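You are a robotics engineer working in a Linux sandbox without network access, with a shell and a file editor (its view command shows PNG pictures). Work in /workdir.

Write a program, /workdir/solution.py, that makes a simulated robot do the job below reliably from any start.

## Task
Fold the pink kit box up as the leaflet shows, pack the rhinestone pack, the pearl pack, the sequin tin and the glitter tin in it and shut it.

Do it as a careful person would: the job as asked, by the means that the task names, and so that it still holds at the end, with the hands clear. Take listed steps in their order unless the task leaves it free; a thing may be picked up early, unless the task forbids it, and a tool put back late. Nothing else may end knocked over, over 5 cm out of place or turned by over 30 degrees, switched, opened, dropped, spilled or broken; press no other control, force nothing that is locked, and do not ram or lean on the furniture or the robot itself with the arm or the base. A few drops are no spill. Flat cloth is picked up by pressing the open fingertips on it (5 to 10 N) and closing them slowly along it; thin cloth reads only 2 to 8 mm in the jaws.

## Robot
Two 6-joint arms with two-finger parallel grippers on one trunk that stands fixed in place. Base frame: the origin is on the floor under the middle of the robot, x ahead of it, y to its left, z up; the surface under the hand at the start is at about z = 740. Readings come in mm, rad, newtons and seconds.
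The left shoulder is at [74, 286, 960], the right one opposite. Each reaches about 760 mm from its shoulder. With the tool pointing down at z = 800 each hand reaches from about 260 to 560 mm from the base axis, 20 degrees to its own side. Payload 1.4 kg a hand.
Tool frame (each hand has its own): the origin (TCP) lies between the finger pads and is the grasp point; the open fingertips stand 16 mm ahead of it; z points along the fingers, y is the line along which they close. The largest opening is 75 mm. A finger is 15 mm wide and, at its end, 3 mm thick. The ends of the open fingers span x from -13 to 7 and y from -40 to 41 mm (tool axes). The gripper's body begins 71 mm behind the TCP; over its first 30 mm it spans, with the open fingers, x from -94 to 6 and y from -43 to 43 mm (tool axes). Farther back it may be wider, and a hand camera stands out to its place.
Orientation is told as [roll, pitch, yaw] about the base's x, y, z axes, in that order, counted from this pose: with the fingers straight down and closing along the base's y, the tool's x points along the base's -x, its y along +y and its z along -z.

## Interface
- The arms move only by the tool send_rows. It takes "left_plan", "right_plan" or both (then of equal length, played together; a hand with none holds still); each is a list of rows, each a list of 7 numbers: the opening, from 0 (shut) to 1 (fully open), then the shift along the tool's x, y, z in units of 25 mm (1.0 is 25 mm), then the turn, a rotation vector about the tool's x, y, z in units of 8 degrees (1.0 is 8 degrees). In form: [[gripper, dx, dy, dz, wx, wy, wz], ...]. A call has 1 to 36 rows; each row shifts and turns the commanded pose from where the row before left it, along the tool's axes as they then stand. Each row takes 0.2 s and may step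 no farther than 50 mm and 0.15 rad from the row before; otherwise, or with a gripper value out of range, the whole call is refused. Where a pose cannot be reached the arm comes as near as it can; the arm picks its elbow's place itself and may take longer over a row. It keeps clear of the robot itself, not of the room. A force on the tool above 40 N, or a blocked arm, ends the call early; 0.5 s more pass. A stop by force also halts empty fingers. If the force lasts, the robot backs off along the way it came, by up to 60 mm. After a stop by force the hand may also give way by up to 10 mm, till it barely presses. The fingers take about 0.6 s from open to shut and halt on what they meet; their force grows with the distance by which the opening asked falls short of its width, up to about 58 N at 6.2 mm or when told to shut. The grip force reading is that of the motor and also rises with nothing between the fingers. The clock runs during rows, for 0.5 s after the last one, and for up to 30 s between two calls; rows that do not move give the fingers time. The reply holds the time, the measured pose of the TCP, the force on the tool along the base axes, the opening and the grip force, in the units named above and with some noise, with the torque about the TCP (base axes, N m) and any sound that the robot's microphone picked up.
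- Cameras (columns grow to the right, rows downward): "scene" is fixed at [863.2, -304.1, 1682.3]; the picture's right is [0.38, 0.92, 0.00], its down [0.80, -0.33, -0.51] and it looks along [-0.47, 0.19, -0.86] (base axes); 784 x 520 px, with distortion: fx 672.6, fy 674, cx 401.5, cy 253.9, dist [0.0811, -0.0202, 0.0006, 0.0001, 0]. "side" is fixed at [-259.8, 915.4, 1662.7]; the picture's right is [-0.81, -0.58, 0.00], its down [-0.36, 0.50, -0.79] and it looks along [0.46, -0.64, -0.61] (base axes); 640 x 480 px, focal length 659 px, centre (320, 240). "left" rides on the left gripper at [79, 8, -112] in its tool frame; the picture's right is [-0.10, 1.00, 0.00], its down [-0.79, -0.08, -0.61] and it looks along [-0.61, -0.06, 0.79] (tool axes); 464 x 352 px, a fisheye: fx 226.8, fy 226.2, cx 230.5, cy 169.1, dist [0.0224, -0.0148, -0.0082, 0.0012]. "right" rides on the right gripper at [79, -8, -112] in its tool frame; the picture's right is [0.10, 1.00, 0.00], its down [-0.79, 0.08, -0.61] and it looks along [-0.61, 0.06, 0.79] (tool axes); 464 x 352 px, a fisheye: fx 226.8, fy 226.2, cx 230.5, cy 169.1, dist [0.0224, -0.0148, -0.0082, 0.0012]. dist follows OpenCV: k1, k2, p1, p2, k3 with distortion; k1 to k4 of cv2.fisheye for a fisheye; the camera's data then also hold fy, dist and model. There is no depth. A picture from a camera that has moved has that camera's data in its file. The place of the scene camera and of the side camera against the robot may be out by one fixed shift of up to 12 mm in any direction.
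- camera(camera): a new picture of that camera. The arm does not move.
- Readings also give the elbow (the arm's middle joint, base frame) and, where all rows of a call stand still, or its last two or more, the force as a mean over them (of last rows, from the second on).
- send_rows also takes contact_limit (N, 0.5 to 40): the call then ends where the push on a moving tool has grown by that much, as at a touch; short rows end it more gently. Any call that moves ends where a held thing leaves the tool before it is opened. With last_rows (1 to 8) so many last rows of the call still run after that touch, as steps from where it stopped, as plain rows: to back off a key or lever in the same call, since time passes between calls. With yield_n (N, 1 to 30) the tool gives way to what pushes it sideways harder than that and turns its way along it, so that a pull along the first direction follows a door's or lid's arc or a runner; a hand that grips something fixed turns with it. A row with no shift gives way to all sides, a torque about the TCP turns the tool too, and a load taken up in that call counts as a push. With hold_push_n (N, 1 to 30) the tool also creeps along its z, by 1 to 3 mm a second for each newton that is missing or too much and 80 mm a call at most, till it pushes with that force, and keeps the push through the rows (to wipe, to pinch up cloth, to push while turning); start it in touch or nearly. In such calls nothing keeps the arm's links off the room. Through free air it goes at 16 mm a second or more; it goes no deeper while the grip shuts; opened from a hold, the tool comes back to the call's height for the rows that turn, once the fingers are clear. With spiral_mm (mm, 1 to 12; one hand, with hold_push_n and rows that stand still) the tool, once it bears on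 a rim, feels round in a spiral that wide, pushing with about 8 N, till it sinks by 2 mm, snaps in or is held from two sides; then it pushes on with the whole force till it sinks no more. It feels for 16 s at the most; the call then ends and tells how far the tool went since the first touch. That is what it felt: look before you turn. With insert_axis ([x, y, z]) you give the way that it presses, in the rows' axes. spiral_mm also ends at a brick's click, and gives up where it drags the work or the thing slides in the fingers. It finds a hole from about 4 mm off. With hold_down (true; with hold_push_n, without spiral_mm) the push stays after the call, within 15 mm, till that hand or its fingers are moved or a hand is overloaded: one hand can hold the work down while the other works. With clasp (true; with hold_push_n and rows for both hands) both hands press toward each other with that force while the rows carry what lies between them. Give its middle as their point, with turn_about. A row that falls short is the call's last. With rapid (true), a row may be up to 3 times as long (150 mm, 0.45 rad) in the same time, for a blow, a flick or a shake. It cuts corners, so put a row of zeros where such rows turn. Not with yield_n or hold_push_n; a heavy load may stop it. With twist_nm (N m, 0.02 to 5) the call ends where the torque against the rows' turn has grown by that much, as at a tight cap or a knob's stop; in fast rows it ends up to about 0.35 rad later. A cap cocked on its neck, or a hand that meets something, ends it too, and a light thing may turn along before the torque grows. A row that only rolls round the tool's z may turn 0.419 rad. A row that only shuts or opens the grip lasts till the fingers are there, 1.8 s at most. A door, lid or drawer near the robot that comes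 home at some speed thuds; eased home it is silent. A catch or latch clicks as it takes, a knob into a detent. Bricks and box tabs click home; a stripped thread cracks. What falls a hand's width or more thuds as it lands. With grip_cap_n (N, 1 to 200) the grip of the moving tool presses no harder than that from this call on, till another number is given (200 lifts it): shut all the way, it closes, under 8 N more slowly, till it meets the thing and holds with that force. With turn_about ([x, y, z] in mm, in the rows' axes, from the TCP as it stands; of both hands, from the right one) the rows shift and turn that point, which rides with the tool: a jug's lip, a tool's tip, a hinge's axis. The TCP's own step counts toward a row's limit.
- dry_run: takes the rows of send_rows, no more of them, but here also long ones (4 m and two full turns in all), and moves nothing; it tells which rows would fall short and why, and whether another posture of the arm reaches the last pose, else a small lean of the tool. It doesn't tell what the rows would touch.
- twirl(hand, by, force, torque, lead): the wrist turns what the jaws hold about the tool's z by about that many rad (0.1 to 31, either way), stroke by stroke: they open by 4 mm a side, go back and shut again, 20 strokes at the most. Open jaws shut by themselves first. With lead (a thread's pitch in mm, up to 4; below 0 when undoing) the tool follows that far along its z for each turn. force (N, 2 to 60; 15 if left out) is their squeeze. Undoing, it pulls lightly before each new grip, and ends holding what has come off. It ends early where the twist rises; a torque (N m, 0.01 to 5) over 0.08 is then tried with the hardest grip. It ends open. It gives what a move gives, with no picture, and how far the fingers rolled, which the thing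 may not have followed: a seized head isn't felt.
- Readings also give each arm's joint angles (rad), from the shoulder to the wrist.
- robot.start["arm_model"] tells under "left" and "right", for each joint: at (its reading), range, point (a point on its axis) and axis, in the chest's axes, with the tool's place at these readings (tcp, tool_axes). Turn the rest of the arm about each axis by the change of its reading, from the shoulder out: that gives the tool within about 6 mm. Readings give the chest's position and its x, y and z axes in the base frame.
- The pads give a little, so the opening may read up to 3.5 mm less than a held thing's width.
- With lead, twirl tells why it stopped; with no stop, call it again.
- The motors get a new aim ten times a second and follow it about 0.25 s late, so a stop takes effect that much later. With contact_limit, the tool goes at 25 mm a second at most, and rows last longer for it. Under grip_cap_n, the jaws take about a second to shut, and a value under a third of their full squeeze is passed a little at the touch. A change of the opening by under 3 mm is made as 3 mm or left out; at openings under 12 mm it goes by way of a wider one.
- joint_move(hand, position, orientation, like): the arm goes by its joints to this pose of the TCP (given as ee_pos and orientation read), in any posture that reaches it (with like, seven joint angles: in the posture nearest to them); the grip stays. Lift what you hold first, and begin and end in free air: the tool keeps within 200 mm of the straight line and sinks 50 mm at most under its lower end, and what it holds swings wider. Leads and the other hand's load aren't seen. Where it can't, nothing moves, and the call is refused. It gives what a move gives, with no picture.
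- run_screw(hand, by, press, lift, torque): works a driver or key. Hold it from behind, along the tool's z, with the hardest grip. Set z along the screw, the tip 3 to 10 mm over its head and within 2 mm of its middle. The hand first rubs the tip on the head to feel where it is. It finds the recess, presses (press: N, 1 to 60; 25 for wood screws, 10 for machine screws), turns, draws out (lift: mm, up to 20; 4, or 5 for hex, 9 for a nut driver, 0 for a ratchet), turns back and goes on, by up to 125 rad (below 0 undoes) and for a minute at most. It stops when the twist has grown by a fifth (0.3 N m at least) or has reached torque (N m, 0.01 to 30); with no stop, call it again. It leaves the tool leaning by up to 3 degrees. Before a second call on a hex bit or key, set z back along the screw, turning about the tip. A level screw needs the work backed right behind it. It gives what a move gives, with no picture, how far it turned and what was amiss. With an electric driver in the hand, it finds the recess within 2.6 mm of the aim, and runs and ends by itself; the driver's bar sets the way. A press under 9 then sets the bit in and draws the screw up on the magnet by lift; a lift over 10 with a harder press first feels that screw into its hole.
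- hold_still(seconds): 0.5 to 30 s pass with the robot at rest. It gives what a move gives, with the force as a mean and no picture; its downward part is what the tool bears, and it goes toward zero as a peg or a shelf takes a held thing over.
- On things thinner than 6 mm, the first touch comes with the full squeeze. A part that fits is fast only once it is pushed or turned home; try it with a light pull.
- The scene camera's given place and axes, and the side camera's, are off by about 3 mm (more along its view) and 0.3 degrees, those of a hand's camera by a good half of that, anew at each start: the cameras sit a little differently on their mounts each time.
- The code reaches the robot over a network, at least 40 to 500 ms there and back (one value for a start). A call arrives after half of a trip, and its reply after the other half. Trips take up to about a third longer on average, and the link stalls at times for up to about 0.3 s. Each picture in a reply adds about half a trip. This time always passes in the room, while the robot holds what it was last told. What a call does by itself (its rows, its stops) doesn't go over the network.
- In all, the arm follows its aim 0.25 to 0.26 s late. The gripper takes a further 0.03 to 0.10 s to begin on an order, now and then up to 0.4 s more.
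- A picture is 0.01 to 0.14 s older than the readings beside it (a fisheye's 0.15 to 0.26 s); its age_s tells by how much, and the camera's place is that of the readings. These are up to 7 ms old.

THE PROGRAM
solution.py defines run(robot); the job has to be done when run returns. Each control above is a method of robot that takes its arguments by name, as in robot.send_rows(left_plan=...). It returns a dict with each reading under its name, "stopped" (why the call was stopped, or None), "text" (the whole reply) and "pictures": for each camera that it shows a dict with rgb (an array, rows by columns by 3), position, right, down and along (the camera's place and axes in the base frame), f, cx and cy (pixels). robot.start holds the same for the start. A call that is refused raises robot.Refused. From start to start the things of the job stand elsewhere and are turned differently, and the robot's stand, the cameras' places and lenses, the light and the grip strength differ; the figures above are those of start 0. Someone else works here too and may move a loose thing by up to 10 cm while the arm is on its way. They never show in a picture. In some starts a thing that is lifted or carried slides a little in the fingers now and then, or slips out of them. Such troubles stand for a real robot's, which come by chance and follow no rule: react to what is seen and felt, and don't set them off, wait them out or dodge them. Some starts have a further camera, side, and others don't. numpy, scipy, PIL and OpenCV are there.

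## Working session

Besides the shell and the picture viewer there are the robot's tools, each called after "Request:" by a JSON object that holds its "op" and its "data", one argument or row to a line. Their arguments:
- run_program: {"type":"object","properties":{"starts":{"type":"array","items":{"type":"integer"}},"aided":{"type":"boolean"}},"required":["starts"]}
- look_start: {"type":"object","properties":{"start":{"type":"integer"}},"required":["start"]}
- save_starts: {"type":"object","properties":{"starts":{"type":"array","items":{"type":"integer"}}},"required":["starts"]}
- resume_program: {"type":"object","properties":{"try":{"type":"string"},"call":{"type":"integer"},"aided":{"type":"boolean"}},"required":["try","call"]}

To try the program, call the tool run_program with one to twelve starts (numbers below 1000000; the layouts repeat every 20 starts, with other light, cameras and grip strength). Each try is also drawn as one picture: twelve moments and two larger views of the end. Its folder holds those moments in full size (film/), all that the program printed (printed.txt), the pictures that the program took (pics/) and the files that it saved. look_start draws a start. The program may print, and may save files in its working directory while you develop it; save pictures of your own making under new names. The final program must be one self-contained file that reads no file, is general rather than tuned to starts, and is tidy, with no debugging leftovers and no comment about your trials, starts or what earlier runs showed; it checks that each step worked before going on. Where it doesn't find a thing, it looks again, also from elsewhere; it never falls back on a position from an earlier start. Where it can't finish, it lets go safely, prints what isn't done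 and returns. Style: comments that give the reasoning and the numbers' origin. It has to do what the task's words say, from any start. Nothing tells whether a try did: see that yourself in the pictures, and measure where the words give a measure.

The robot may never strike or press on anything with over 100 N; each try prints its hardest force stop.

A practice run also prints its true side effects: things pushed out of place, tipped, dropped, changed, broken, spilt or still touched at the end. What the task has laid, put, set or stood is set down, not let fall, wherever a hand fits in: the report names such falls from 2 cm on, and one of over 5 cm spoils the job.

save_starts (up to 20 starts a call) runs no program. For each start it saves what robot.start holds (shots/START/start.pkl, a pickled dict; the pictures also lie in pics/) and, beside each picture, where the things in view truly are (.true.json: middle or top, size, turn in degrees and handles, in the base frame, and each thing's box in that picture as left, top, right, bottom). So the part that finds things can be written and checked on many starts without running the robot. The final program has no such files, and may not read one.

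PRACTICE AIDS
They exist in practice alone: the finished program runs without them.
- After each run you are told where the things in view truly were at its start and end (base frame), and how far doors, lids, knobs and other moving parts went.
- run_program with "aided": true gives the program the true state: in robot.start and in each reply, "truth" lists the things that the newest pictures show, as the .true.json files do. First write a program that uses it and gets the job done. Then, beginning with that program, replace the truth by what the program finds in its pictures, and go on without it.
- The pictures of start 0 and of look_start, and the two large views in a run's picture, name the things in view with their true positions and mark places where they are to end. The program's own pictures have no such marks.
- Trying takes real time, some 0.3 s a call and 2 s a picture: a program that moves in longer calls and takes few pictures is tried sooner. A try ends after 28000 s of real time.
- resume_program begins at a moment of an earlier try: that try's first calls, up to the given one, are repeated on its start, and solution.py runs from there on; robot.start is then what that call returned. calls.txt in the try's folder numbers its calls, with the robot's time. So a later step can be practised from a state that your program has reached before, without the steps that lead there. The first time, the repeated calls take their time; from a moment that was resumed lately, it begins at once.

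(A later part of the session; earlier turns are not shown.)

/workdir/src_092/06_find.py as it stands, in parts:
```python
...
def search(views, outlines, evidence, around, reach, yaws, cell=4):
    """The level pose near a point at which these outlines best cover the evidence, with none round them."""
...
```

View /workdir/v92c.png

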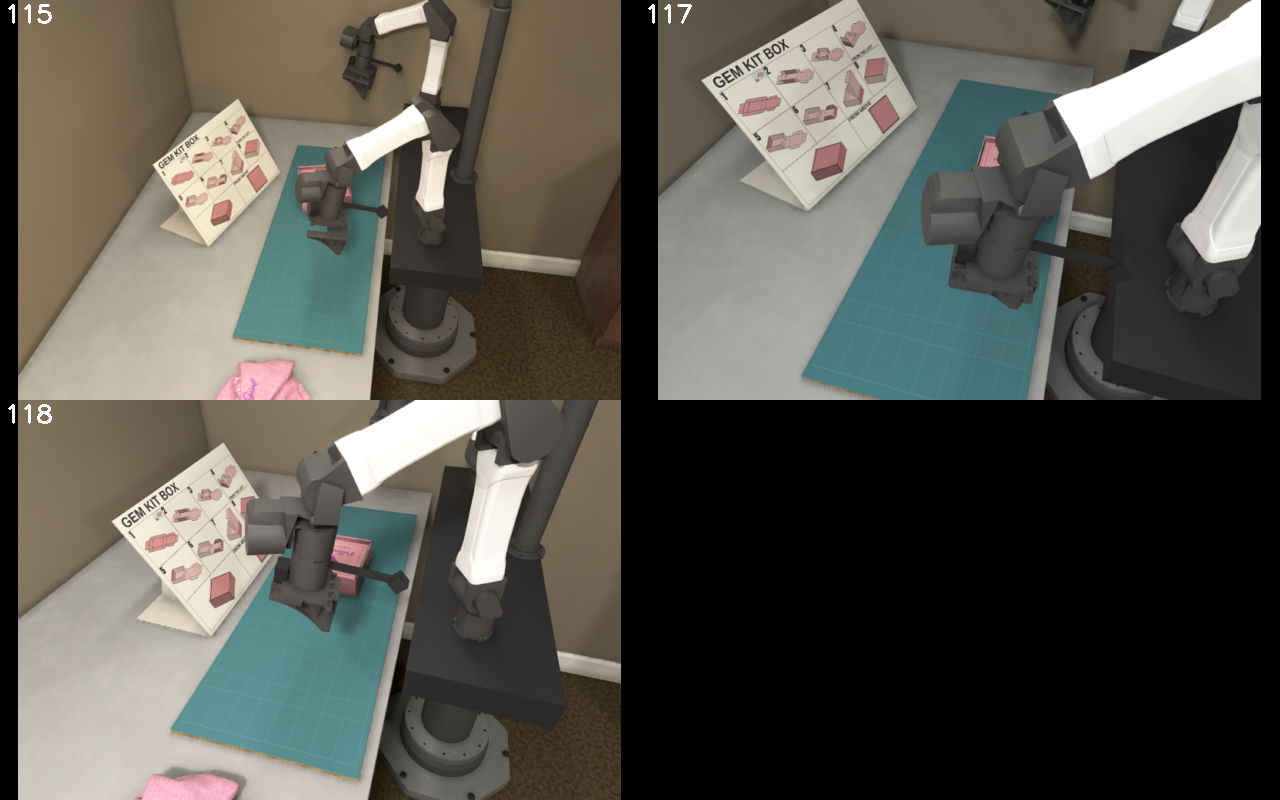

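```bash
cd /workdir && grep -n -i -E "open\(|pickle|\.load|imread|imwrite|truth|TODO|TEMP|debug|trial|start [0-9]|run [0-9]|earlier|os\.|sys\.|environ" solution.py; echo ---; grep -n "print(" solution.py; echo ---; python -m pyflakes solution.py 2>&1 | head; awk 'length>132' solution.py | wc -l; sed -n 1,60p solution.py; tail -75 solution.py
```

```text
783:            score = score + cv2.matchTemplate(found, shape / shape.sum() - ring / ring.sum(), cv2.TM_CCORR)
1003:        """How far the arms stay from each other, in truth and as the robot reckons: it keeps the wrists 20 mm apart."""
---
1115:            print("letting go:", trouble)
2005:            print("putting it back:", trouble)
2306:            print(f"Gave up: {trouble}. Not done: {', '.join(what for what, _ in STEPS[i:])}.")
2308:        print("Done:", what)
---
python3.13: No module named pyflakes
0
"""Folds the pink kit box, packs the two packs and the two tins in it and shuts it.

The program keeps a model of the box (its place and the angle of every crease) and fits it to the
pictures after every step. The flat blank also serves as the target on which the cameras and both
arms are calibrated. Folded card springs back, so flaps are bent well past their place and held
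there; only the lid's flap is left springy, since its push on the front wall keeps the lid shut.
Lengths are in mm, forces in N, and angles in degrees unless they belong to joints.
"""
import collections
import contextlib
import functools
import itertools
import math

import cv2
import numpy as np
from scipy.optimize import least_squares
from scipy.spatial.transform import Rotation

# ---------------------------------------------------------------- geometry

X, Y, Z = np.eye(3)
DOWN = np.diag([-1.0, 1.0, -1.0])  # the tool's axes at orientation [0, 0, 0]


class Failed(Exception):
    """A step cannot be done, or did not work."""


class Stopped(Failed):
    """The robot ended a move early."""


class Slipped(Stopped):
    """The robot ended a move because what was between the fingers has left them."""


def unit(v):
    v = np.asarray(v, float)
    return v / np.linalg.norm(v, axis=-1, keepdims=True)


def expm(w):
    return Rotation.from_rotvec(w).as_matrix()


def rotvec(R):
    return Rotation.from_matrix(R).as_rotvec()


def spin(axis, angle):
    """Rotation(s) about the x, y or z axis (0, 1, 2), in rad."""
    angle = np.asarray(angle, float)
    R = np.zeros(angle.shape + (3, 3))
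    i, j = (axis + 1) % 3, (axis + 2) % 3
    R[..., axis, axis] = 1
    R[..., i, i] = R[..., j, j] = np.cos(angle)
    R[..., j, i] = np.sin(angle)
    R[..., i, j] = -R[..., j, i]
    return R
    def run(self):
        """A push on the flap slides the tray back until it meets the outer fingertip, so the first one only takes up that play."""
        peak = 114
        for tried in tries(6, "the lid's flap does not go in"):
            push, slid = self.push_flap(peak)
            if not tried or slid > 7:
                self.back_out(push[[5, 4, 3, 2, 1, 0, -1]])
            elif self.lower(push) and self.press():
                break
            else:
                peak += 3
        for step, up, back in ((8, 50, 5), (20, 30, 90)):
            self.arm.toward(shift(up * Z + back * self.inward) @ self.arm.goal, step)
        self.rig.play()


def press_lid(rig):
    """With its flap in, the lid only has to be pushed home. Near its front, 8 N do that."""
    top, ways = app(rig.box.T, [0, -50, WALL]), []
    for arm in rig.arms:
        R, turn, by = leans(arm, top, np.arange(-90, 91, 30), [0, 15, 30])
        G = np.stack([standing(R, top + z * Z) for z in (65, 0)], 1)
        ways += rig.ways(arm, G, 0.3 * by + 0.01 * abs(turn), 0, [rig.box], [], but=NAMES, push=8)[:1]
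    way = best(ways, "press the lid")
    rig.park(rig.other(way.arm))
    rig.travel(way.arm, way.poses[0], 0)
    way.arm.to(way.poses[1], 5).to(push=-8 * Z)
    rig.play()
    rig.wait(10)
    way.arm.to(push=0 * Z).to(way.poses[0], 10)
    rig.box = rig.box.folded({"back wall": 88, "lid": 94, "lid flap": 86})
    rig.play()


def shut(rig):
    states, presses = lid_states(np.arange(0, 91, 6.0), np.arange(0, 97, 6.0)), 0
    for tried in tries(8, "the lid does not stay shut"):
        with rig.recovering():
            rig.park(*rig.arms)
            rig.look([], states)
            if tried:
                rig.look([rig.peer(app(rig.box.T, [0, -50, 50]), rig.box.T[:3, :3] @ [-60, -130, 230])], states)
            ajar = lid_opening(rig.box)
            if ajar > 18:
                way, presses = bring(rig, lambda box: plan_shut(rig, box)), 0
                bring_lid_over(rig, way)
                Tuck(rig, way).run()
            elif presses and ajar < 4 + 2 * presses:  # the pictures give it to some degrees
                return
            else:
                press_lid(rig)
                presses += 1


# ---------------------------------------------------------------- the job

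STEPS = ([("finding the blank", get_ready), ("making room", clear_the_blank), ("the sides", raise_sides),
          ("the ears", fold_ears), ("the front wall", raise_front), ("the inner wall", lock_front)]
         + [(f"the {name}", functools.partial(raise_flap, name=name)) for name in LID_FLAPS]
         + [(f"packing the {thing.name}", functools.partial(pack, name=thing.name)) for thing in kit()]
         + [("shutting the lid", shut)])


def run(robot):
    rig = Rig(robot)
    for i, (what, step) in enumerate(STEPS):
        try:
            step(rig)
        except Failed as trouble:
            rig.let_go()
            print(f"Gave up: {trouble}. Not done: {', '.join(what for what, _ in STEPS[i:])}.")
            break
        print("Done:", what)
    with contextlib.suppress(Failed):
        rig.park(*rig.arms)
```

```bash
cd /workdir && python - <<'EOF'
import cv2,glob,re,numpy as np
num=lambda f:int(re.search(r'(\d+)_[a-z]+\.png',f).group(1))
t=[]
for s in (115,117,118):
    fs=sorted(glob.glob(f'runs/092_start{s}/pics/*.png'),key=num)[-5:]
    print(s,[f.split('/')[-1] for f in fs])
    f=[f for f in fs if 'left' in f or 'right' in f][-1]
    im=cv2.imread(f); cv2.putText(im,f'{s} {f.split("/")[-1]}',(4,22),0,0.6,(255,255,255),2); t.append(im)
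cv2.imwrite('v92d.png',np.hstack(t))
EOF
```

```text
115 ['1110_scene.png', '1111_side.png', '1115_right.png', '1116_scene.png', '1117_side.png']
117 ['1139_scene.png', '1140_side.png', '1144_right.png', '1145_scene.png', '1146_side.png']
118 ['1135_scene.png', '1136_side.png', '1140_right.png', '1141_scene.png', '1142_side.png']
```

View /workdir/v92d.png

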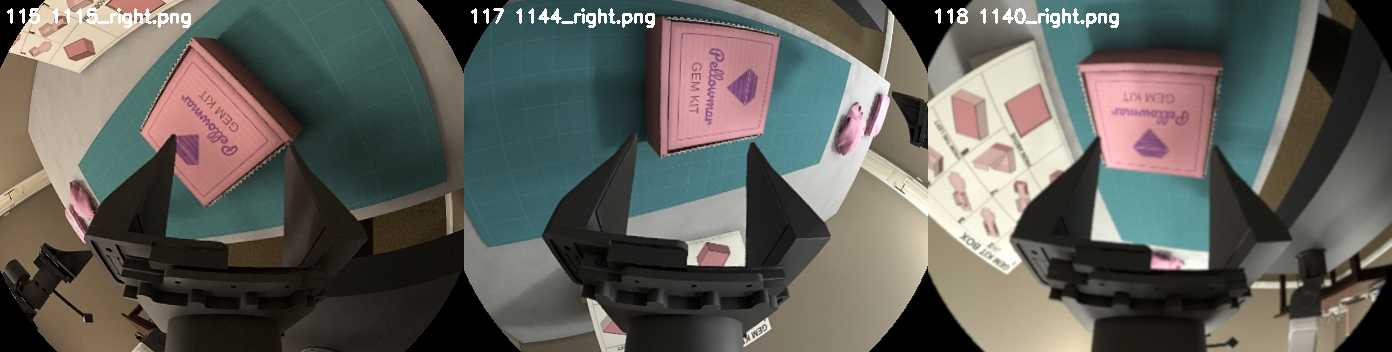

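Request:
{"op": "run_program", "data": {
  "starts": [124,125,126,127,128,129,130,131],
  "aided": false
}}

```text
start 124: the program ran to its end; ended at 2276 s after 1159 calls; force stops 0; side effects: none; picture: runs/093_start124/film.png
truly, at the start (base frame, mm): pink kit box middle [312.0, 225.0, 750.0], turned 45.0 degrees; rhinestone pack middle [590.0, 157.0, 758.0], turned -46.0 degrees; pink kit box inside top [311.0, 226.0, 752.0], turned 45.0 degrees; pearl pack middle [670.0, 80.0, 758.0], turned -162.0 degrees; sequin tin middle [559.0, -159.0, 756.0], turned 76.0 degrees; glitter tin middle [682.0, -35.0, 756.0], turned -134.0 degrees; teal project board middle [311.0, 226.0, 744.0], turned -45.0 degrees; pink kit box right side middle [389.0, 302.0, 750.0], turned to -0.0 degrees (shut 90.0, open 0.0); pink kit box back wall middle [232.0, 305.0, 750.0], turned to -0.0 degrees (shut 90.0, open 0.0); pink kit box left side middle [236.0, 149.0, 750.0], turned to -0.0 degrees (shut 90.0, open 0.0); pink kit box front wall middle [392.0, 145.0, 750.0], turned to -0.0 degrees (shut 90.0, open 0.0); pink kit box right back ear middle [309.0, 381.0, 750.0], turned to 0.0 degrees (shut 90.0, open 0.0); pink kit box right front ear middle [468.0, 222.0, 750.0], turned to -0.0 degrees (shut 90.0, open 0.0); pink kit box wall top middle [414.0, 124.0, 750.0], turned to -0.0 degrees (shut 90.0, open 0.0); pink kit box left back ear middle [156.0, 228.0, 750.0], turned to 0.0 degrees (shut 90.0, open 0.0); pink kit box left front ear middle [316.0, 69.0, 750.0], turned to -0.0 degrees (shut 90.0, open 0.0)
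truly, at the end (base frame, mm): pink kit box middle [483.0, -5.0, 750.0], turned 20.0 degrees; rhinestone pack middle [442.0, 25.0, 761.0], turned -161.0 degrees; pink kit box inside top [483.0, -3.0, 752.0], turned 20.0 degrees; pearl pack middle [500.0, 39.0, 761.0], turned -160.0 degrees; sequin tin middle [461.0, -40.0, 761.0], turned 98.0 degrees; glitter tin middle [522.0, -27.0, 761.0], turned 4.0 degrees; teal project board middle [311.0, 225.0, 744.0], turned -45.0 degrees; kit box leaflet middle [606.0, 459.0, 873.0], turned -56.0 degrees; pink kit box left front ear middle [463.0, -101.0, 777.0], turned to 89.6 degrees (shut 90.0, open 0.0); pink kit box wall top middle [512.0, -83.0, 804.0], turned to 80.5 degrees (shut 90.0, open 0.0); pink kit box front wall middle [513.0, -86.0, 777.0], turned to 89.5 degrees (shut 90.0, open 0.0); pink kit box left side middle [407.0, -32.0, 777.0], turned to 89.7 degrees (shut 90.0, open 0.0); pink kit box inner wall middle [510.0, -79.0, 778.0], turned to 98.6 degrees (shut 90.0, open 0.0); pink kit box left lid wing middle [409.0, -27.0, 779.0], turned to 89.7 degrees (shut 90.0, open 0.0); pink kit box lid flap middle [509.0, -75.0, 775.0], turned to 85.2 degrees (shut 90.0, open 0.0); pink kit box back wall middle [453.0, 78.0, 777.0], turned to 87.7 degrees (shut 90.0, open 0.0)
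truly, parts that move: pink kit box right side turns from 90 (shut) to 0 (open) degrees: -0 at the start, -0 to 143 on the way, 89.7 at the end; pink kit box back wall turns from 90 (shut) to 0 (open) degrees: -0 at the start, -2.1 to 90.5 on the way, 87.7 at the end; pink kit box left side turns from 90 (shut) to 0 (open) degrees: -0 at the start, -0 to 141 on the way, 89.7 at the end; pink kit box front wall turns from 90 (shut) to 0 (open) degrees: -0 at the start, -1.1 to 90.8 on the way, 89.5 at the end; pink kit box right back ear turns from 90 (shut) to 0 (open) degrees: 0 at the start, -14.4 to 154.5 on the way, 89.5 at the end; pink kit box right front ear turns from 90 (shut) to 0 (open) degrees: -0 at the start, -14.1 to 161.1 on the way, 89.6 at the end; pink kit box wall top turns from 90 (shut) to 0 (open) degrees: -0 at the start, -0.3 to 95.4 on the way, 80.5 at the end; pink kit box left back ear turns from 90 (shut) to 0 (open) degrees: 0 at the start, -13.2 to 154.2 on the way, 89.5 at the end
Done: finding the blank
Done: making room
letting go: stopped in row 3 (left hand): the held thing left the tool; the commanded pose is now the measured one
Done: the sides
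Done: the ears
Done: the front wall
Done: the inner wall
Done: the lid flap
Done: the left lid wing
Done: the right lid wing
Done: packing the rhinestone pack
Done: packing the pearl pack
Done: packing the sequin tin
Done: packing the glitter tin
Done: shutting the lid

start 125: the program ran to its end; ended at 2267 s after 1071 calls; force stops 0; side effects: none; picture: runs/093_start125/film.png
truly, at the start (base frame, mm): pink kit box middle [430.0, 196.0, 750.0], turned 0.0 degrees; rhinestone pack middle [417.0, -246.0, 757.0], turned -126.0 degrees; pink kit box inside top [430.0, 198.0, 752.0], turned 0.0 degrees; pearl pack middle [565.0, -83.0, 758.0], turned 139.0 degrees; sequin tin middle [501.0, -235.0, 758.0], turned 134.0 degrees; glitter tin middle [291.0, -110.0, 758.0], turned 102.0 degrees; pink kit box left front ear middle [322.0, 83.0, 750.0], turned to -0.0 degrees (shut 90.0, open 0.0); pink kit box left side middle [321.0, 196.0, 750.0], turned to -0.0 degrees (shut 90.0, open 0.0); pink kit box front wall middle [430.0, 83.0, 750.0], turned to -0.0 degrees (shut 90.0, open 0.0); pink kit box wall top middle [430.0, 53.0, 750.0], turned to -0.0 degrees (shut 90.0, open 0.0); pink kit box inner wall middle [430.0, 24.0, 750.0], turned to 0.0 degrees (shut 90.0, open 0.0); teal project board middle [430.0, 198.0, 744.0], turned -90.0 degrees; pink kit box left back ear middle [321.0, 308.0, 750.0], turned to 0.0 degrees (shut 90.0, open 0.0); pink kit box back wall middle [429.0, 310.0, 750.0], turned to -0.0 degrees (shut 90.0, open 0.0); pink kit box right front ear middle [538.0, 84.0, 750.0], turned to -0.0 degrees (shut 90.0, open 0.0); pink kit box right side middle [538.0, 197.0, 750.0], turned to -0.0 degrees (shut 90.0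, open 0.0)
truly, at the end (base frame, mm): pink kit box middle [367.0, 45.0, 750.0], turned 3.0 degrees; pink kit box inside top [367.0, 46.0, 752.0], turned 3.0 degrees; teal project board middle [429.0, 198.0, 744.0], turned -90.0 degrees; pink kit box back wall middle [362.0, 132.0, 777.0], turned to 87.7 degrees (shut 90.0, open 0.0); pink kit box right back ear middle [414.0, 131.0, 777.0], turned to 89.7 degrees (shut 90.0, open 0.0); pink kit box wall top middle [371.0, -39.0, 804.0], turned to 81.5 degrees (shut 90.0, open 0.0); pink kit box front wall middle [371.0, -42.0, 777.0], turned to 89.5 degrees (shut 90.0, open 0.0); pink kit box inner wall middle [371.0, -35.0, 778.0], turned to 97.6 degrees (shut 90.0, open 0.0); pink kit box lid flap middle [371.0, -30.0, 775.0], turned to 85.2 degrees (shut 90.0, open 0.0); pink kit box lid middle [366.0, 52.0, 800.0], turned to 94.6 degrees (shut 90.0, open 0.0); pink kit box left lid wing middle [289.0, 45.0, 779.0], turned to 88.1 degrees (shut 90.0, open 0.0); pink kit box left side middle [285.0, 40.0, 777.0], turned to 89.7 degrees (shut 90.0, open 0.0); pink kit box right lid wing middle [443.0, 53.0, 779.0], turned to 89.7 degrees (shut 90.0, open 0.0); pink kit box right side middle [448.0, 49.0, 777.0], turned to 89.7 degrees (shut 90.0, open 0.0); pink t-shirt middle [487.0, 790.0, 762.0], its own corners (two of the hem, then the upper outer ends) [[436.0, 767.0, 743.0], [491.0, 796.0, 742.0], [519.0, 728.0, 741.0], [443.0, 905.0, 741.0]], the middle of its top edge [532.0, 825.0, 742.0], 22% lying open
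truly, parts that move: pink kit box left front ear turns from 90 (shut) to 0 (open) degrees: -0 at the start, -8.4 to 156.9 on the way, 89.6 at the end; pink kit box left side turns from 90 (shut) to 0 (open) degrees: -0 at the start, -0 to 138.7 on the way, 89.7 at the end; pink kit box front wall turns from 90 (shut) to 0 (open) degrees: -0 at the start, -0.1 to 90.8 on the way, 89.5 at the end; pink kit box wall top turns from 90 (shut) to 0 (open) degrees: -0 at the start, -0.4 to 96.1 on the way, 81.5 at the end; pink kit box inner wall turns from 90 (shut) to 0 (open) degrees: 0 at the start, 0 to 111.3 on the way, 97.6 at the end; pink kit box left back ear turns from 90 (shut) to 0 (open) degrees: 0 at the start, -8.4 to 154.4 on the way, 89.8 at the end; pink kit box back wall turns from 90 (shut) to 0 (open) degrees: -0 at the start, -2 to 90.5 on the way, 87.7 at the end; pink kit box right front ear turns from 90 (shut) to 0 (open) degrees: -0 at the start, -13.6 to 152.9 on the way, 89.6 at the end
Done: finding the blank
Done: making room
Done: the sides
Done: the ears
Done: the front wall
Done: the inner wall
letting go: stopped in row 4 (left hand): the held thing left the tool; the commanded pose is now the measured one
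Done: the lid flap
Done: the left lid wing
Done: the right lid wing
Done: packing the rhinestone pack
Done: packing the pearl pack
Done: packing the sequin tin
Done: packing the glitter tin
Done: shutting the lid

start 126: the program ran to its end; ended at 2903 s after 1332 calls; force stops 0; side effects: none; picture: runs/093_start126/film.png
truly, at the start (base frame, mm): pink kit box middle [440.0, 167.0, 750.0], turned 0.0 degrees; rhinestone pack middle [596.0, -144.0, 758.0], turned 93.0 degrees; pink kit box inside top [440.0, 168.0, 752.0], turned 0.0 degrees; pearl pack middle [475.0, -93.0, 758.0], turned -92.0 degrees; sequin tin middle [582.0, -37.0, 758.0], turned -108.0 degrees; glitter tin middle [300.0, -36.0, 758.0], turned -17.0 degrees; pink kit box left side middle [331.0, 166.0, 750.0], turned to -0.0 degrees (shut 90.0, open 0.0); pink kit box left front ear middle [333.0, 53.0, 750.0], turned to -0.0 degrees (shut 90.0, open 0.0); pink kit box left back ear middle [331.0, 278.0, 750.0], turned to 0.0 degrees (shut 90.0, open 0.0); teal project board middle [440.0, 168.0, 744.0], turned -90.0 degrees; pink kit box inner wall middle [441.0, -6.0, 750.0], turned to -0.0 degrees (shut 90.0, open 0.0); pink kit box front wall middle [441.0, 53.0, 750.0], turned to -0.0 degrees (shut 90.0, open 0.0); pink kit box wall top middle [441.0, 24.0, 750.0], turned to -0.0 degrees (shut 90.0, open 0.0); pink kit box back wall middle [439.0, 280.0, 750.0], turned to -0.0 degrees (shut 90.0, open 0.0); pink kit box right side middle [548.0, 168.0, 750.0], turned to -0.0 degrees (shut 90.0, open 0.0); pink kit box left lid wing middle [340.0, 391.0, 750.0], turned to 0.0 degrees (shut 90.0, open 0.0)
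truly, at the end (base frame, mm): pink kit box middle [384.0, 67.0, 750.0], turned 1.0 degrees; rhinestone pack middle [413.0, 105.0, 761.0], turned -179.0 degrees; pink kit box inside top [384.0, 69.0, 752.0], turned 1.0 degrees; pearl pack middle [351.0, 34.0, 761.0], turned 1.0 degrees; sequin tin middle [351.0, 104.0, 761.0], turned -17.0 degrees; glitter tin middle [415.0, 41.0, 761.0], turned 76.0 degrees; pink kit box left back ear middle [331.0, 150.0, 777.0], turned to 89.5 degrees (shut 90.0, open 0.0); pink kit box back wall middle [383.0, 155.0, 777.0], turned to 87.7 degrees (shut 90.0, open 0.0); pink kit box right back ear middle [435.0, 151.0, 777.0], turned to 89.5 degrees (shut 90.0, open 0.0); teal project board middle [439.0, 168.0, 744.0], turned -89.0 degrees; pink kit box left front ear middle [333.0, -17.0, 777.0], turned to 89.6 degrees (shut 90.0, open 0.0); pink kit box wall top middle [385.0, -17.0, 804.0], turned to 81.4 degrees (shut 90.0, open 0.0); pink kit box front wall middle [385.0, -20.0, 777.0], turned to 89.5 degrees (shut 90.0, open 0.0); pink kit box left lid wing middle [306.0, 70.0, 779.0], turned to 88.1 degrees (shut 90.0, open 0.0); pink kit box lid middle [384.0, 74.0, 800.0], turned to 94.6 degrees (shut 90.0, open 0.0); pink kit box inner wall middle [385.0, -13.0, 778.0], turned to 97.8 degrees (shut 90.0, open 0.0)
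truly, parts that move: pink kit box left side turns from 90 (shut) to 0 (open) degrees: -0 at the start, -0 to 137.7 on the way, 89.7 at the end; pink kit box left front ear turns from 90 (shut) to 0 (open) degrees: -0 at the start, -6.6 to 158.4 on the way, 89.6 at the end; pink kit box left back ear turns from 90 (shut) to 0 (open) degrees: 0 at the start, -6.6 to 161.2 on the way, 89.5 at the end; pink kit box inner wall turns from 90 (shut) to 0 (open) degrees: -0 at the start, -0 to 101.8 on the way, 97.8 at the end; pink kit box front wall turns from 90 (shut) to 0 (open) degrees: -0 at the start, -0 to 90.7 on the way, 89.5 at the end; pink kit box wall top turns from 90 (shut) to 0 (open) degrees: -0 at the start, -0.4 to 97.1 on the way, 81.4 at the end; pink kit box back wall turns from 90 (shut) to 0 (open) degrees: -0 at the start, -1.9 to 90.5 on the way, 87.7 at the end; pink kit box right side turns from 90 (shut) to 0 (open) degrees: -0 at the start, -0 to 141.2 on the way, 89.7 at the end
Done: finding the blank
Done: making room
letting go: stopped in row 3 (left hand): the held thing left the tool; the commanded pose is now the measured one
Done: the sides
Done: the ears
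Done: the front wall
Done: the inner wall
letting go: stopped in row 3 (left hand): the held thing left the tool; the commanded pose is now the measured one
Done: the lid flap
Done: the left lid wing
Done: the right lid wing
Done: packing the rhinestone pack
Done: packing the pearl pack
Done: packing the sequin tin
Done: packing the glitter tin
Done: shutting the lid

start 127: the program ran to its end; ended at 2595 s after 1104 calls; force stops 1, the hardest at 40 N; side effects: none; picture: runs/093_start127/film.png
truly, at the start (base frame, mm): pink kit box middle [339.0, 39.0, 750.0], turned 0.0 degrees; rhinestone pack middle [278.0, -278.0, 758.0], turned -155.0 degrees; pink kit box inside top [339.0, 41.0, 752.0], turned 0.0 degrees; pearl pack middle [355.0, -290.0, 758.0], turned 149.0 degrees; sequin tin middle [456.0, -175.0, 758.0], turned 76.0 degrees; glitter tin middle [327.0, -390.0, 758.0], turned -168.0 degrees; pink kit box left front ear middle [231.0, -74.0, 750.0], turned to -0.0 degrees (shut 90.0, open 0.0); pink kit box left side middle [231.0, 39.0, 750.0], turned to -0.0 degrees (shut 90.0, open 0.0); pink kit box front wall middle [339.0, -74.0, 750.0], turned to -0.0 degrees (shut 90.0, open 0.0); teal project board middle [339.0, 41.0, 744.0], turned -90.0 degrees; pink kit box wall top middle [340.0, -104.0, 750.0], turned to -0.0 degrees (shut 90.0, open 0.0); pink kit box inner wall middle [340.0, -134.0, 750.0], turned to -0.0 degrees (shut 90.0, open 0.0); pink kit box left back ear middle [231.0, 151.0, 750.0], turned to 0.0 degrees (shut 90.0, open 0.0); pink kit box right front ear middle [447.0, -73.0, 750.0], turned to -0.0 degrees (shut 90.0, open 0.0); pink kit box right side middle [447.0, 39.0, 750.0], turned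 to -0.0 degrees (shut 90.0, open 0.0); pink kit box back wall middle [339.0, 152.0, 750.0], turned to -0.0 degrees (shut 90.0, open 0.0)
truly, at the end (base frame, mm): pink kit box middle [361.0, 54.0, 750.0], turned 6.0 degrees; pink kit box inside top [360.0, 56.0, 752.0], turned 6.0 degrees; pink t-shirt middle [387.0, 640.0, 762.0], its own corners (two of the hem, then the upper outer ends) [[336.0, 617.0, 743.0], [391.0, 646.0, 742.0], [419.0, 578.0, 741.0], [343.0, 755.0, 741.0]], the middle of its top edge [432.0, 675.0, 742.0], 22% lying open; pink kit box back wall middle [351.0, 141.0, 777.0], turned to 87.7 degrees (shut 90.0, open 0.0); pink kit box right back ear middle [404.0, 142.0, 777.0], turned to 89.5 degrees (shut 90.0, open 0.0); pink kit box wall top middle [369.0, -29.0, 804.0], turned to 80.5 degrees (shut 90.0, open 0.0); pink kit box front wall middle [370.0, -32.0, 777.0], turned to 89.5 degrees (shut 90.0, open 0.0); pink kit box inner wall middle [369.0, -25.0, 778.0], turned to 98.6 degrees (shut 90.0, open 0.0); pink kit box lid flap middle [368.0, -21.0, 775.0], turned to 85.2 degrees (shut 90.0, open 0.0); pink kit box lid middle [360.0, 61.0, 800.0], turned to 94.6 degrees (shut 90.0, open 0.0); pink kit box left lid wing middle [283.0, 50.0, 779.0], turned to 88.6 degrees (shut 90.0, open 0.0); pink kit box right lid wing middle [436.0, 66.0, 779.0], turned to 91.7 degrees (shut 90.0, open 0.0); pink kit box left side middle [279.0, 45.0, 777.0], turned to 89.7 degrees (shut 90.0, open 0.0); pink kit box right side middle [442.0, 63.0, 777.0], turned to 89.7 degrees (shut 90.0, open 0.0); teal project board middle [339.0, 41.0, 744.0], turned -90.0 degrees
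truly, parts that move: pink kit box left front ear turns from 90 (shut) to 0 (open) degrees: -0 at the start, -12.6 to 156 on the way, 89.6 at the end; pink kit box left side turns from 90 (shut) to 0 (open) degrees: -0 at the start, -0 to 140.7 on the way, 89.7 at the end; pink kit box front wall turns from 90 (shut) to 0 (open) degrees: -0 at the start, -0 to 90.6 on the way, 89.5 at the end; pink kit box wall top turns from 90 (shut) to 0 (open) degrees: -0 at the start, -0.4 to 96.4 on the way, 80.5 at the end; pink kit box inner wall turns from 90 (shut) to 0 (open) degrees: -0 at the start, -0 to 111.2 on the way, 98.6 at the end; pink kit box left back ear turns from 90 (shut) to 0 (open) degrees: 0 at the start, -12.6 to 158.7 on the way, 89.7 at the end; pink kit box right front ear turns from 90 (shut) to 0 (open) degrees: -0 at the start, -24.9 to 149.2 on the way, 89.6 at the end; pink kit box right side turns from 90 (shut) to 0 (open) degrees: -0 at the start, -0 to 145.2 on the way, 89.7 at the end
Done: finding the blank
Done: making room
Done: the sides
Done: the ears
Done: the front wall
Done: the inner wall
letting go: stopped in row 4 (left hand): the held thing left the tool; the commanded pose is now the measured one
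Done: the lid flap
letting go: stopped in row 4 (left hand): the held thing left the tool; the commanded pose is now the measured one
Done: the left lid wing
Done: the right lid wing
Done: packing the rhinestone pack
letting go: the pearl pack was missed
Done: packing the pearl pack
Done: packing the sequin tin
Done: packing the glitter tin
Done: shutting the lid

start 128: the program ran to its end; ended at 3028 s after 1270 calls; force stops 0; side effects: none; picture: runs/093_start128/film.png
truly, at the start (base frame, mm): pink kit box middle [379.0, 113.0, 750.0], turned -8.0 degrees; rhinestone pack middle [365.0, -150.0, 758.0], turned -9.0 degrees; pink kit box inside top [379.0, 114.0, 752.0], turned -8.0 degrees; pearl pack middle [541.0, -336.0, 758.0], turned -99.0 degrees; sequin tin middle [435.0, -390.0, 755.0], turned 114.0 degrees; glitter tin middle [250.0, -241.0, 758.0], turned -27.0 degrees; pink kit box left front ear middle [257.0, 16.0, 750.0], turned to -0.0 degrees (shut 90.0, open 0.0); pink kit box left side middle [272.0, 128.0, 750.0], turned to -0.0 degrees (shut 90.0, open 0.0); pink kit box front wall middle [363.0, 0.0, 750.0], turned to -0.0 degrees (shut 90.0, open 0.0); pink kit box wall top middle [359.0, -29.0, 750.0], turned to 0.0 degrees (shut 90.0, open 0.0); teal project board middle [380.0, 61.0, 744.0], turned -89.0 degrees; pink kit box inner wall middle [355.0, -58.0, 750.0], turned to 0.0 degrees (shut 90.0, open 0.0); pink kit box left back ear middle [288.0, 239.0, 750.0], turned to 0.0 degrees (shut 90.0, open 0.0); pink kit box right front ear middle [470.0, -14.0, 750.0], turned to -0.0 degrees (shut 90.0, open 0.0); pink kit box back wall middle [395.0, 225.0, 750.0], turned to -0.0 degrees (shut 90.0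, open 0.0); pink kit box right side middle [486.0, 97.0, 750.0], turned to -0.0 degrees (shut 90.0, open 0.0)
truly, at the end (base frame, mm): pink kit box middle [394.0, 48.0, 750.0], turned -1.0 degrees; rhinestone pack middle [365.0, 18.0, 761.0], turned -1.0 degrees; pink kit box inside top [394.0, 50.0, 752.0], turned -1.0 degrees; pearl pack middle [365.0, 84.0, 761.0], turned -1.0 degrees; sequin tin middle [425.0, 12.0, 761.0], turned -68.0 degrees; glitter tin middle [427.0, 80.0, 761.0], turned 155.0 degrees; pink t-shirt middle [437.0, 640.0, 762.0], its own corners (two of the hem, then the upper outer ends) [[386.0, 617.0, 743.0], [441.0, 646.0, 742.0], [469.0, 578.0, 741.0], [393.0, 755.0, 741.0]], the middle of its top edge [482.0, 675.0, 742.0], 22% lying open; pink kit box left back ear middle [343.0, 133.0, 777.0], turned to 89.5 degrees (shut 90.0, open 0.0); pink kit box back wall middle [396.0, 136.0, 777.0], turned to 87.8 degrees (shut 90.0, open 0.0); pink kit box right back ear middle [448.0, 131.0, 777.0], turned to 89.5 degrees (shut 90.0, open 0.0); pink kit box wall top middle [393.0, -35.0, 804.0], turned to 85.0 degrees (shut 90.0, open 0.0); pink kit box front wall middle [392.0, -38.0, 777.0], turned to 89.5 degrees (shut 90.0, open 0.0); pink kit box inner wall middle [393.0, -31.0, 778.0], turned to 94.2 degrees (shut 90.0, open 0.0); pink kit box left lid wing middle [316.0, 54.0, 779.0], turned to 88.1 degrees (shut 90.0, open 0.0); pink kit box lid middle [394.0, 56.0, 800.0], turned to 94.6 degrees (shut 90.0, open 0.0); pink kit box left side middle [312.0, 50.0, 777.0], turned to 89.7 degrees (shut 90.0, open 0.0)
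truly, parts that move: pink kit box left front ear turns from 90 (shut) to 0 (open) degrees: -0 at the start, -9.5 to 154.9 on the way, 89.6 at the end; pink kit box left side turns from 90 (shut) to 0 (open) degrees: -0 at the start, -0 to 139.2 on the way, 89.7 at the end; pink kit box front wall turns from 90 (shut) to 0 (open) degrees: -0 at the start, -0.1 to 90.6 on the way, 89.5 at the end; pink kit box wall top turns from 90 (shut) to 0 (open) degrees: 0 at the start, -0.3 to 96.7 on the way, 85 at the end; pink kit box inner wall turns from 90 (shut) to 0 (open) degrees: 0 at the start, 0 to 110.1 on the way, 94.2 at the end; pink kit box left back ear turns from 90 (shut) to 0 (open) degrees: 0 at the start, -9.5 to 157.4 on the way, 89.5 at the end; pink kit box right front ear turns from 90 (shut) to 0 (open) degrees: -0 at the start, -23 to 160.6 on the way, 89.6 at the end; pink kit box back wall turns from 90 (shut) to 0 (open) degrees: -0 at the start, -2.1 to 90.5 on the way, 87.8 at the end
Done: finding the blank
Done: making room
Done: the sides
Done: the ears
Done: the front wall
Done: the inner wall
Done: the lid flap
Done: the left lid wing
Done: the right lid wing
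Done: packing the rhinestone pack
Done: packing the pearl pack
Done: packing the sequin tin
letting go: the glitter tin was missed
Done: packing the glitter tin
Done: shutting the lid

start 129: the program ran to its end; ended at 2078 s after 1020 calls; force stops 0; side effects: none; picture: runs/093_start129/film.png
truly, at the start (base frame, mm): pink kit box middle [380.0, 204.0, 750.0], turned 0.0 degrees; rhinestone pack middle [255.0, -89.0, 758.0], turned 27.0 degrees; pink kit box inside top [380.0, 205.0, 752.0], turned 0.0 degrees; pearl pack middle [447.0, -211.0, 758.0], turned -174.0 degrees; sequin tin middle [256.0, -172.0, 758.0], turned 64.0 degrees; glitter tin middle [374.0, -170.0, 758.0], turned 103.0 degrees; pink kit box left front ear middle [271.0, 92.0, 750.0], turned to -0.0 degrees (shut 90.0, open 0.0); pink kit box wall top middle [379.0, 61.0, 750.0], turned to -0.0 degrees (shut 90.0, open 0.0); pink kit box inner wall middle [379.0, 31.0, 750.0], turned to -0.0 degrees (shut 90.0, open 0.0); pink kit box front wall middle [379.0, 90.0, 750.0], turned to -0.0 degrees (shut 90.0, open 0.0); pink kit box left side middle [272.0, 204.0, 750.0], turned to -0.0 degrees (shut 90.0, open 0.0); teal project board middle [380.0, 205.0, 744.0], turned -90.0 degrees; pink kit box right front ear middle [487.0, 91.0, 750.0], turned to -0.0 degrees (shut 90.0, open 0.0); pink kit box left back ear middle [272.0, 317.0, 750.0], turned to 0.0 degrees (shut 90.0, open 0.0); pink kit box right side middle [488.0, 203.0, 750.0], turned to -0.0 degrees (shut 90.0, open 0.0); pink kit box back wall middle [380.0, 317.0, 750.0], turned to -0.0 degrees (shut 90.0, open 0.0)
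truly, at the end (base frame, mm): pink kit box middle [401.0, 63.0, 750.0], turned 14.0 degrees; rhinestone pack middle [421.0, 112.0, 761.0], turned 14.0 degrees; pink kit box inside top [400.0, 65.0, 752.0], turned 14.0 degrees; pearl pack middle [372.0, 29.0, 761.0], turned 13.0 degrees; sequin tin middle [361.0, 97.0, 761.0], turned -43.0 degrees; teal project board middle [380.0, 206.0, 744.0], turned -90.0 degrees; pink kit box back wall middle [380.0, 149.0, 777.0], turned to 87.7 degrees (shut 90.0, open 0.0); pink kit box left back ear middle [330.0, 132.0, 777.0], turned to 89.5 degrees (shut 90.0, open 0.0); pink kit box right back ear middle [432.0, 157.0, 777.0], turned to 89.5 degrees (shut 90.0, open 0.0); pink kit box left front ear middle [369.0, -30.0, 777.0], turned to 89.6 degrees (shut 90.0, open 0.0); pink kit box wall top middle [420.0, -18.0, 804.0], turned to 80.6 degrees (shut 90.0, open 0.0); pink kit box lid middle [399.0, 70.0, 800.0], turned to 94.6 degrees (shut 90.0, open 0.0); pink kit box front wall middle [421.0, -21.0, 777.0], turned to 89.5 degrees (shut 90.0, open 0.0); pink kit box inner wall middle [419.0, -14.0, 778.0], turned to 98.5 degrees (shut 90.0, open 0.0); pink kit box left lid wing middle [324.0, 50.0, 779.0], turned to 89.2 degrees (shut 90.0, open 0.0); pink kit box right lid wing middle [475.0, 86.0, 779.0], turned to 89.4 degrees (shut 90.0, open 0.0)
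truly, parts that move: pink kit box left front ear turns from 90 (shut) to 0 (open) degrees: -0 at the start, -12.6 to 160.2 on the way, 89.6 at the end; pink kit box wall top turns from 90 (shut) to 0 (open) degrees: -0 at the start, -0.2 to 96.7 on the way, 80.6 at the end; pink kit box inner wall turns from 90 (shut) to 0 (open) degrees: -0 at the start, -0 to 109.8 on the way, 98.5 at the end; pink kit box front wall turns from 90 (shut) to 0 (open) degrees: -0 at the start, -0 to 90.7 on the way, 89.5 at the end; pink kit box left side turns from 90 (shut) to 0 (open) degrees: -0 at the start, -0 to 140.7 on the way, 89.7 at the end; pink kit box right front ear turns from 90 (shut) to 0 (open) degrees: -0 at the start, -22.2 to 156.3 on the way, 89.6 at the end; pink kit box left back ear turns from 90 (shut) to 0 (open) degrees: 0 at the start, -12.6 to 158.9 on the way, 89.5 at the end; pink kit box right side turns from 90 (shut) to 0 (open) degrees: -0 at the start, -0 to 144.2 on the way, 89.7 at the end
Done: finding the blank
Done: making room
Done: the sides
Done: the ears
Done: the front wall
Done: the inner wall
letting go: stopped in row 3 (left hand): the held thing left the tool; the commanded pose is now the measured one
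Done: the lid flap
Done: the left lid wing
Done: the right lid wing
Done: packing the rhinestone pack
Done: packing the pearl pack
Done: packing the sequin tin
Done: packing the glitter tin
Done: shutting the lid

start 130: the program ran to its end; ended at 2574 s after 1089 calls; force stops 1, the hardest at 40 N; side effects: none; picture: runs/093_start130/film.png
truly, at the start (base frame, mm): pink kit box middle [385.0, 65.0, 750.0], turned -1.0 degrees; rhinestone pack middle [365.0, -179.0, 758.0], turned 112.0 degrees; pink kit box inside top [385.0, 67.0, 752.0], turned -1.0 degrees; pearl pack middle [265.0, -118.0, 758.0], turned -83.0 degrees; sequin tin middle [279.0, -210.0, 758.0], turned -78.0 degrees; glitter tin middle [260.0, -299.0, 758.0], turned 15.0 degrees; pink kit box left front ear middle [275.0, -46.0, 750.0], turned to -0.0 degrees (shut 90.0, open 0.0); pink kit box left side middle [277.0, 67.0, 750.0], turned to -0.0 degrees (shut 90.0, open 0.0); pink kit box front wall middle [383.0, -48.0, 750.0], turned to -0.0 degrees (shut 90.0, open 0.0); teal project board middle [385.0, 67.0, 744.0], turned -91.0 degrees; pink kit box wall top middle [383.0, -78.0, 750.0], turned to -0.0 degrees (shut 90.0, open 0.0); pink kit box inner wall middle [382.0, -107.0, 750.0], turned to -0.0 degrees (shut 90.0, open 0.0); pink kit box left back ear middle [278.0, 179.0, 750.0], turned to 0.0 degrees (shut 90.0, open 0.0); pink kit box back wall middle [386.0, 179.0, 750.0], turned to -0.0 degrees (shut 90.0, open 0.0); pink kit box right front ear middle [491.0, -49.0, 750.0], turned to -0.0 degrees (shut 90.0, open 0.0); pink kit box right side middle [493.0, 64.0, 750.0], turned to -0.0 degrees (shut 90.0, open 0.0)
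truly, at the end (base frame, mm): pink kit box middle [364.0, 40.0, 750.0], turned 2.0 degrees; rhinestone pack middle [393.0, 13.0, 761.0], turned -179.0 degrees; pink kit box inside top [364.0, 42.0, 752.0], turned 2.0 degrees; pearl pack middle [334.0, 82.0, 761.0], turned -179.0 degrees; pink t-shirt middle [437.0, 640.0, 762.0], its own corners (two of the hem, then the upper outer ends) [[386.0, 617.0, 743.0], [441.0, 646.0, 742.0], [469.0, 578.0, 741.0], [393.0, 755.0, 741.0]], the middle of its top edge [482.0, 675.0, 742.0], 22% lying open; pink kit box back wall middle [361.0, 128.0, 777.0], turned to 87.8 degrees (shut 90.0, open 0.0); pink kit box left back ear middle [309.0, 122.0, 777.0], turned to 89.6 degrees (shut 90.0, open 0.0); pink kit box right back ear middle [414.0, 126.0, 777.0], turned to 89.5 degrees (shut 90.0, open 0.0); pink kit box wall top middle [367.0, -43.0, 804.0], turned to 81.2 degrees (shut 90.0, open 0.0); pink kit box left front ear middle [315.0, -45.0, 777.0], turned to 89.6 degrees (shut 90.0, open 0.0); pink kit box front wall middle [368.0, -46.0, 777.0], turned to 89.5 degrees (shut 90.0, open 0.0); pink kit box inner wall middle [367.0, -39.0, 778.0], turned to 98.0 degrees (shut 90.0, open 0.0); pink kit box lid flap middle [367.0, -35.0, 775.0], turned to 85.2 degrees (shut 90.0, open 0.0); pink kit box lid middle [364.0, 47.0, 800.0], turned to 94.6 degrees (shut 90.0, open 0.0); teal project board middle [385.0, 67.0, 744.0], turned -91.0 degrees; pink kit box left lid wing middle [287.0, 42.0, 779.0], turned to 88.6 degrees (shut 90.0, open 0.0)
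truly, parts that move: pink kit box left front ear turns from 90 (shut) to 0 (open) degrees: -0 at the start, -14.1 to 157.1 on the way, 89.6 at the end; pink kit box left side turns from 90 (shut) to 0 (open) degrees: -0 at the start, -0 to 141.5 on the way, 89.7 at the end; pink kit box front wall turns from 90 (shut) to 0 (open) degrees: -0 at the start, -0 to 90.7 on the way, 89.5 at the end; pink kit box wall top turns from 90 (shut) to 0 (open) degrees: -0 at the start, -0.2 to 94.6 on the way, 81.2 at the end; pink kit box inner wall turns from 90 (shut) to 0 (open) degrees: -0 at the start, -0 to 107.5 on the way, 98 at the end; pink kit box left back ear turns from 90 (shut) to 0 (open) degrees: 0 at the start, -14.1 to 160 on the way, 89.6 at the end; pink kit box back wall turns from 90 (shut) to 0 (open) degrees: -0 at the start, -1.9 to 90.5 on the way, 87.8 at the end; pink kit box right front ear turns from 90 (shut) to 0 (open) degrees: -0 at the start, -23.6 to 158.8 on the way, 89.6 at the end
Done: finding the blank
Done: making room
Done: the sides
Done: the ears
Done: the front wall
letting go: stopped in row 22 (right hand): the force on the tool passed its limit at 40 N (the readings are from after the stop); the commanded pose is now the measured one
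Done: the inner wall
Done: the lid flap
Done: the left lid wing
Done: the right lid wing
Done: packing the rhinestone pack
Done: packing the pearl pack
Done: packing the sequin tin
Done: packing the glitter tin
Done: shutting the lid

start 131: the program ran to its end; ended at 2593 s after 1175 calls; force stops 0; side effects: none; picture: runs/093_start131/film.png
truly, at the start (base frame, mm): pink kit box middle [324.0, 164.0, 750.0], turned 0.0 degrees; rhinestone pack middle [209.0, -123.0, 758.0], turned 90.0 degrees; pink kit box inside top [324.0, 165.0, 752.0], turned 0.0 degrees; pearl pack middle [244.0, -227.0, 758.0], turned 128.0 degrees; sequin tin middle [465.0, -60.0, 758.0], turned 7.0 degrees; glitter tin middle [196.0, -34.0, 758.0], turned -149.0 degrees; pink kit box left front ear middle [215.0, 52.0, 750.0], turned to -0.0 degrees (shut 90.0, open 0.0); pink kit box front wall middle [323.0, 50.0, 750.0], turned to -0.0 degrees (shut 90.0, open 0.0); pink kit box wall top middle [323.0, 20.0, 750.0], turned to -0.0 degrees (shut 90.0, open 0.0); pink kit box left side middle [216.0, 164.0, 750.0], turned to -0.0 degrees (shut 90.0, open 0.0); teal project board middle [324.0, 165.0, 744.0], turned -90.0 degrees; pink kit box inner wall middle [323.0, -9.0, 750.0], turned to -0.0 degrees (shut 90.0, open 0.0); pink kit box right front ear middle [431.0, 50.0, 750.0], turned to -0.0 degrees (shut 90.0, open 0.0); pink kit box right side middle [432.0, 163.0, 750.0], turned to -0.0 degrees (shut 90.0, open 0.0); pink kit box left back ear middle [217.0, 277.0, 750.0], turned to 0.0 degrees (shut 90.0, open 0.0); pink kit box back wall middle [325.0, 277.0, 750.0], turned to -0.0 degrees (shut 90.0, open 0.0)
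truly, at the end (base frame, mm): pink kit box middle [398.0, 62.0, 750.0], turned -1.0 degrees; rhinestone pack middle [426.0, 102.0, 761.0], turned -2.0 degrees; pink kit box inside top [398.0, 64.0, 752.0], turned -1.0 degrees; pearl pack middle [364.0, 101.0, 761.0], turned -2.0 degrees; sequin tin middle [365.0, 30.0, 761.0], turned 156.0 degrees; glitter tin middle [427.0, 27.0, 761.0], turned -71.0 degrees; teal project board middle [324.0, 165.0, 744.0], turned -90.0 degrees; pink kit box left back ear middle [348.0, 146.0, 777.0], turned to 90.0 degrees (shut 90.0, open 0.0); pink kit box back wall middle [400.0, 150.0, 777.0], turned to 87.8 degrees (shut 90.0, open 0.0); pink kit box right back ear middle [452.0, 144.0, 777.0], turned to 90.1 degrees (shut 90.0, open 0.0); pink kit box wall top middle [396.0, -21.0, 804.0], turned to 76.9 degrees (shut 90.0, open 0.0); pink kit box front wall middle [396.0, -25.0, 777.0], turned to 89.6 degrees (shut 90.0, open 0.0); pink kit box inner wall middle [396.0, -18.0, 779.0], turned to 102.1 degrees (shut 90.0, open 0.0); pink kit box left lid wing middle [321.0, 68.0, 779.0], turned to 89.9 degrees (shut 90.0, open 0.0); pink kit box lid middle [398.0, 69.0, 800.0], turned to 94.5 degrees (shut 90.0, open 0.0); pink t-shirt middle [387.0, 790.0, 762.0], its own corners (two of the hem, then the upper outer ends) [[336.0, 767.0, 743.0], [391.0, 796.0, 742.0], [419.0, 728.0, 741.0], [343.0, 905.0, 741.0]], the middle of its top edge [432.0, 825.0, 742.0], 22% lying open
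truly, parts that move: pink kit box left front ear turns from 90 (shut) to 0 (open) degrees: -0 at the start, -10.6 to 156.8 on the way, 89.9 at the end; pink kit box front wall turns from 90 (shut) to 0 (open) degrees: -0 at the start, -0.1 to 91 on the way, 89.6 at the end; pink kit box wall top turns from 90 (shut) to 0 (open) degrees: -0 at the start, -0.4 to 87.2 on the way, 76.9 at the end; pink kit box left side turns from 90 (shut) to 0 (open) degrees: -0 at the start, -0 to 139.8 on the way, 89.7 at the end; pink kit box inner wall turns from 90 (shut) to 0 (open) degrees: -0 at the start, -0 to 111.3 on the way, 102.1 at the end; pink kit box right front ear turns from 90 (shut) to 0 (open) degrees: -0 at the start, -21.3 to 161.3 on the way, 89.6 at the end; pink kit box right side turns from 90 (shut) to 0 (open) degrees: -0 at the start, -0 to 144.3 on the way, 89.7 at the end; pink kit box left back ear turns from 90 (shut) to 0 (open) degrees: 0 at the start, -10.6 to 156.1 on the way, 90 at the end
Done: finding the blank
Done: making room
Done: the sides
Done: the ears
Done: the front wall
Done: the inner wall
Done: the lid flap
Done: the left lid wing
Done: the right lid wing
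Done: packing the rhinestone pack
letting go: stopped in row 7 (left hand): the held thing left the tool; the commanded pose is now the measured one
Done: packing the pearl pack
Done: packing the sequin tin
Done: packing the glitter tin
Done: shutting the lid
```

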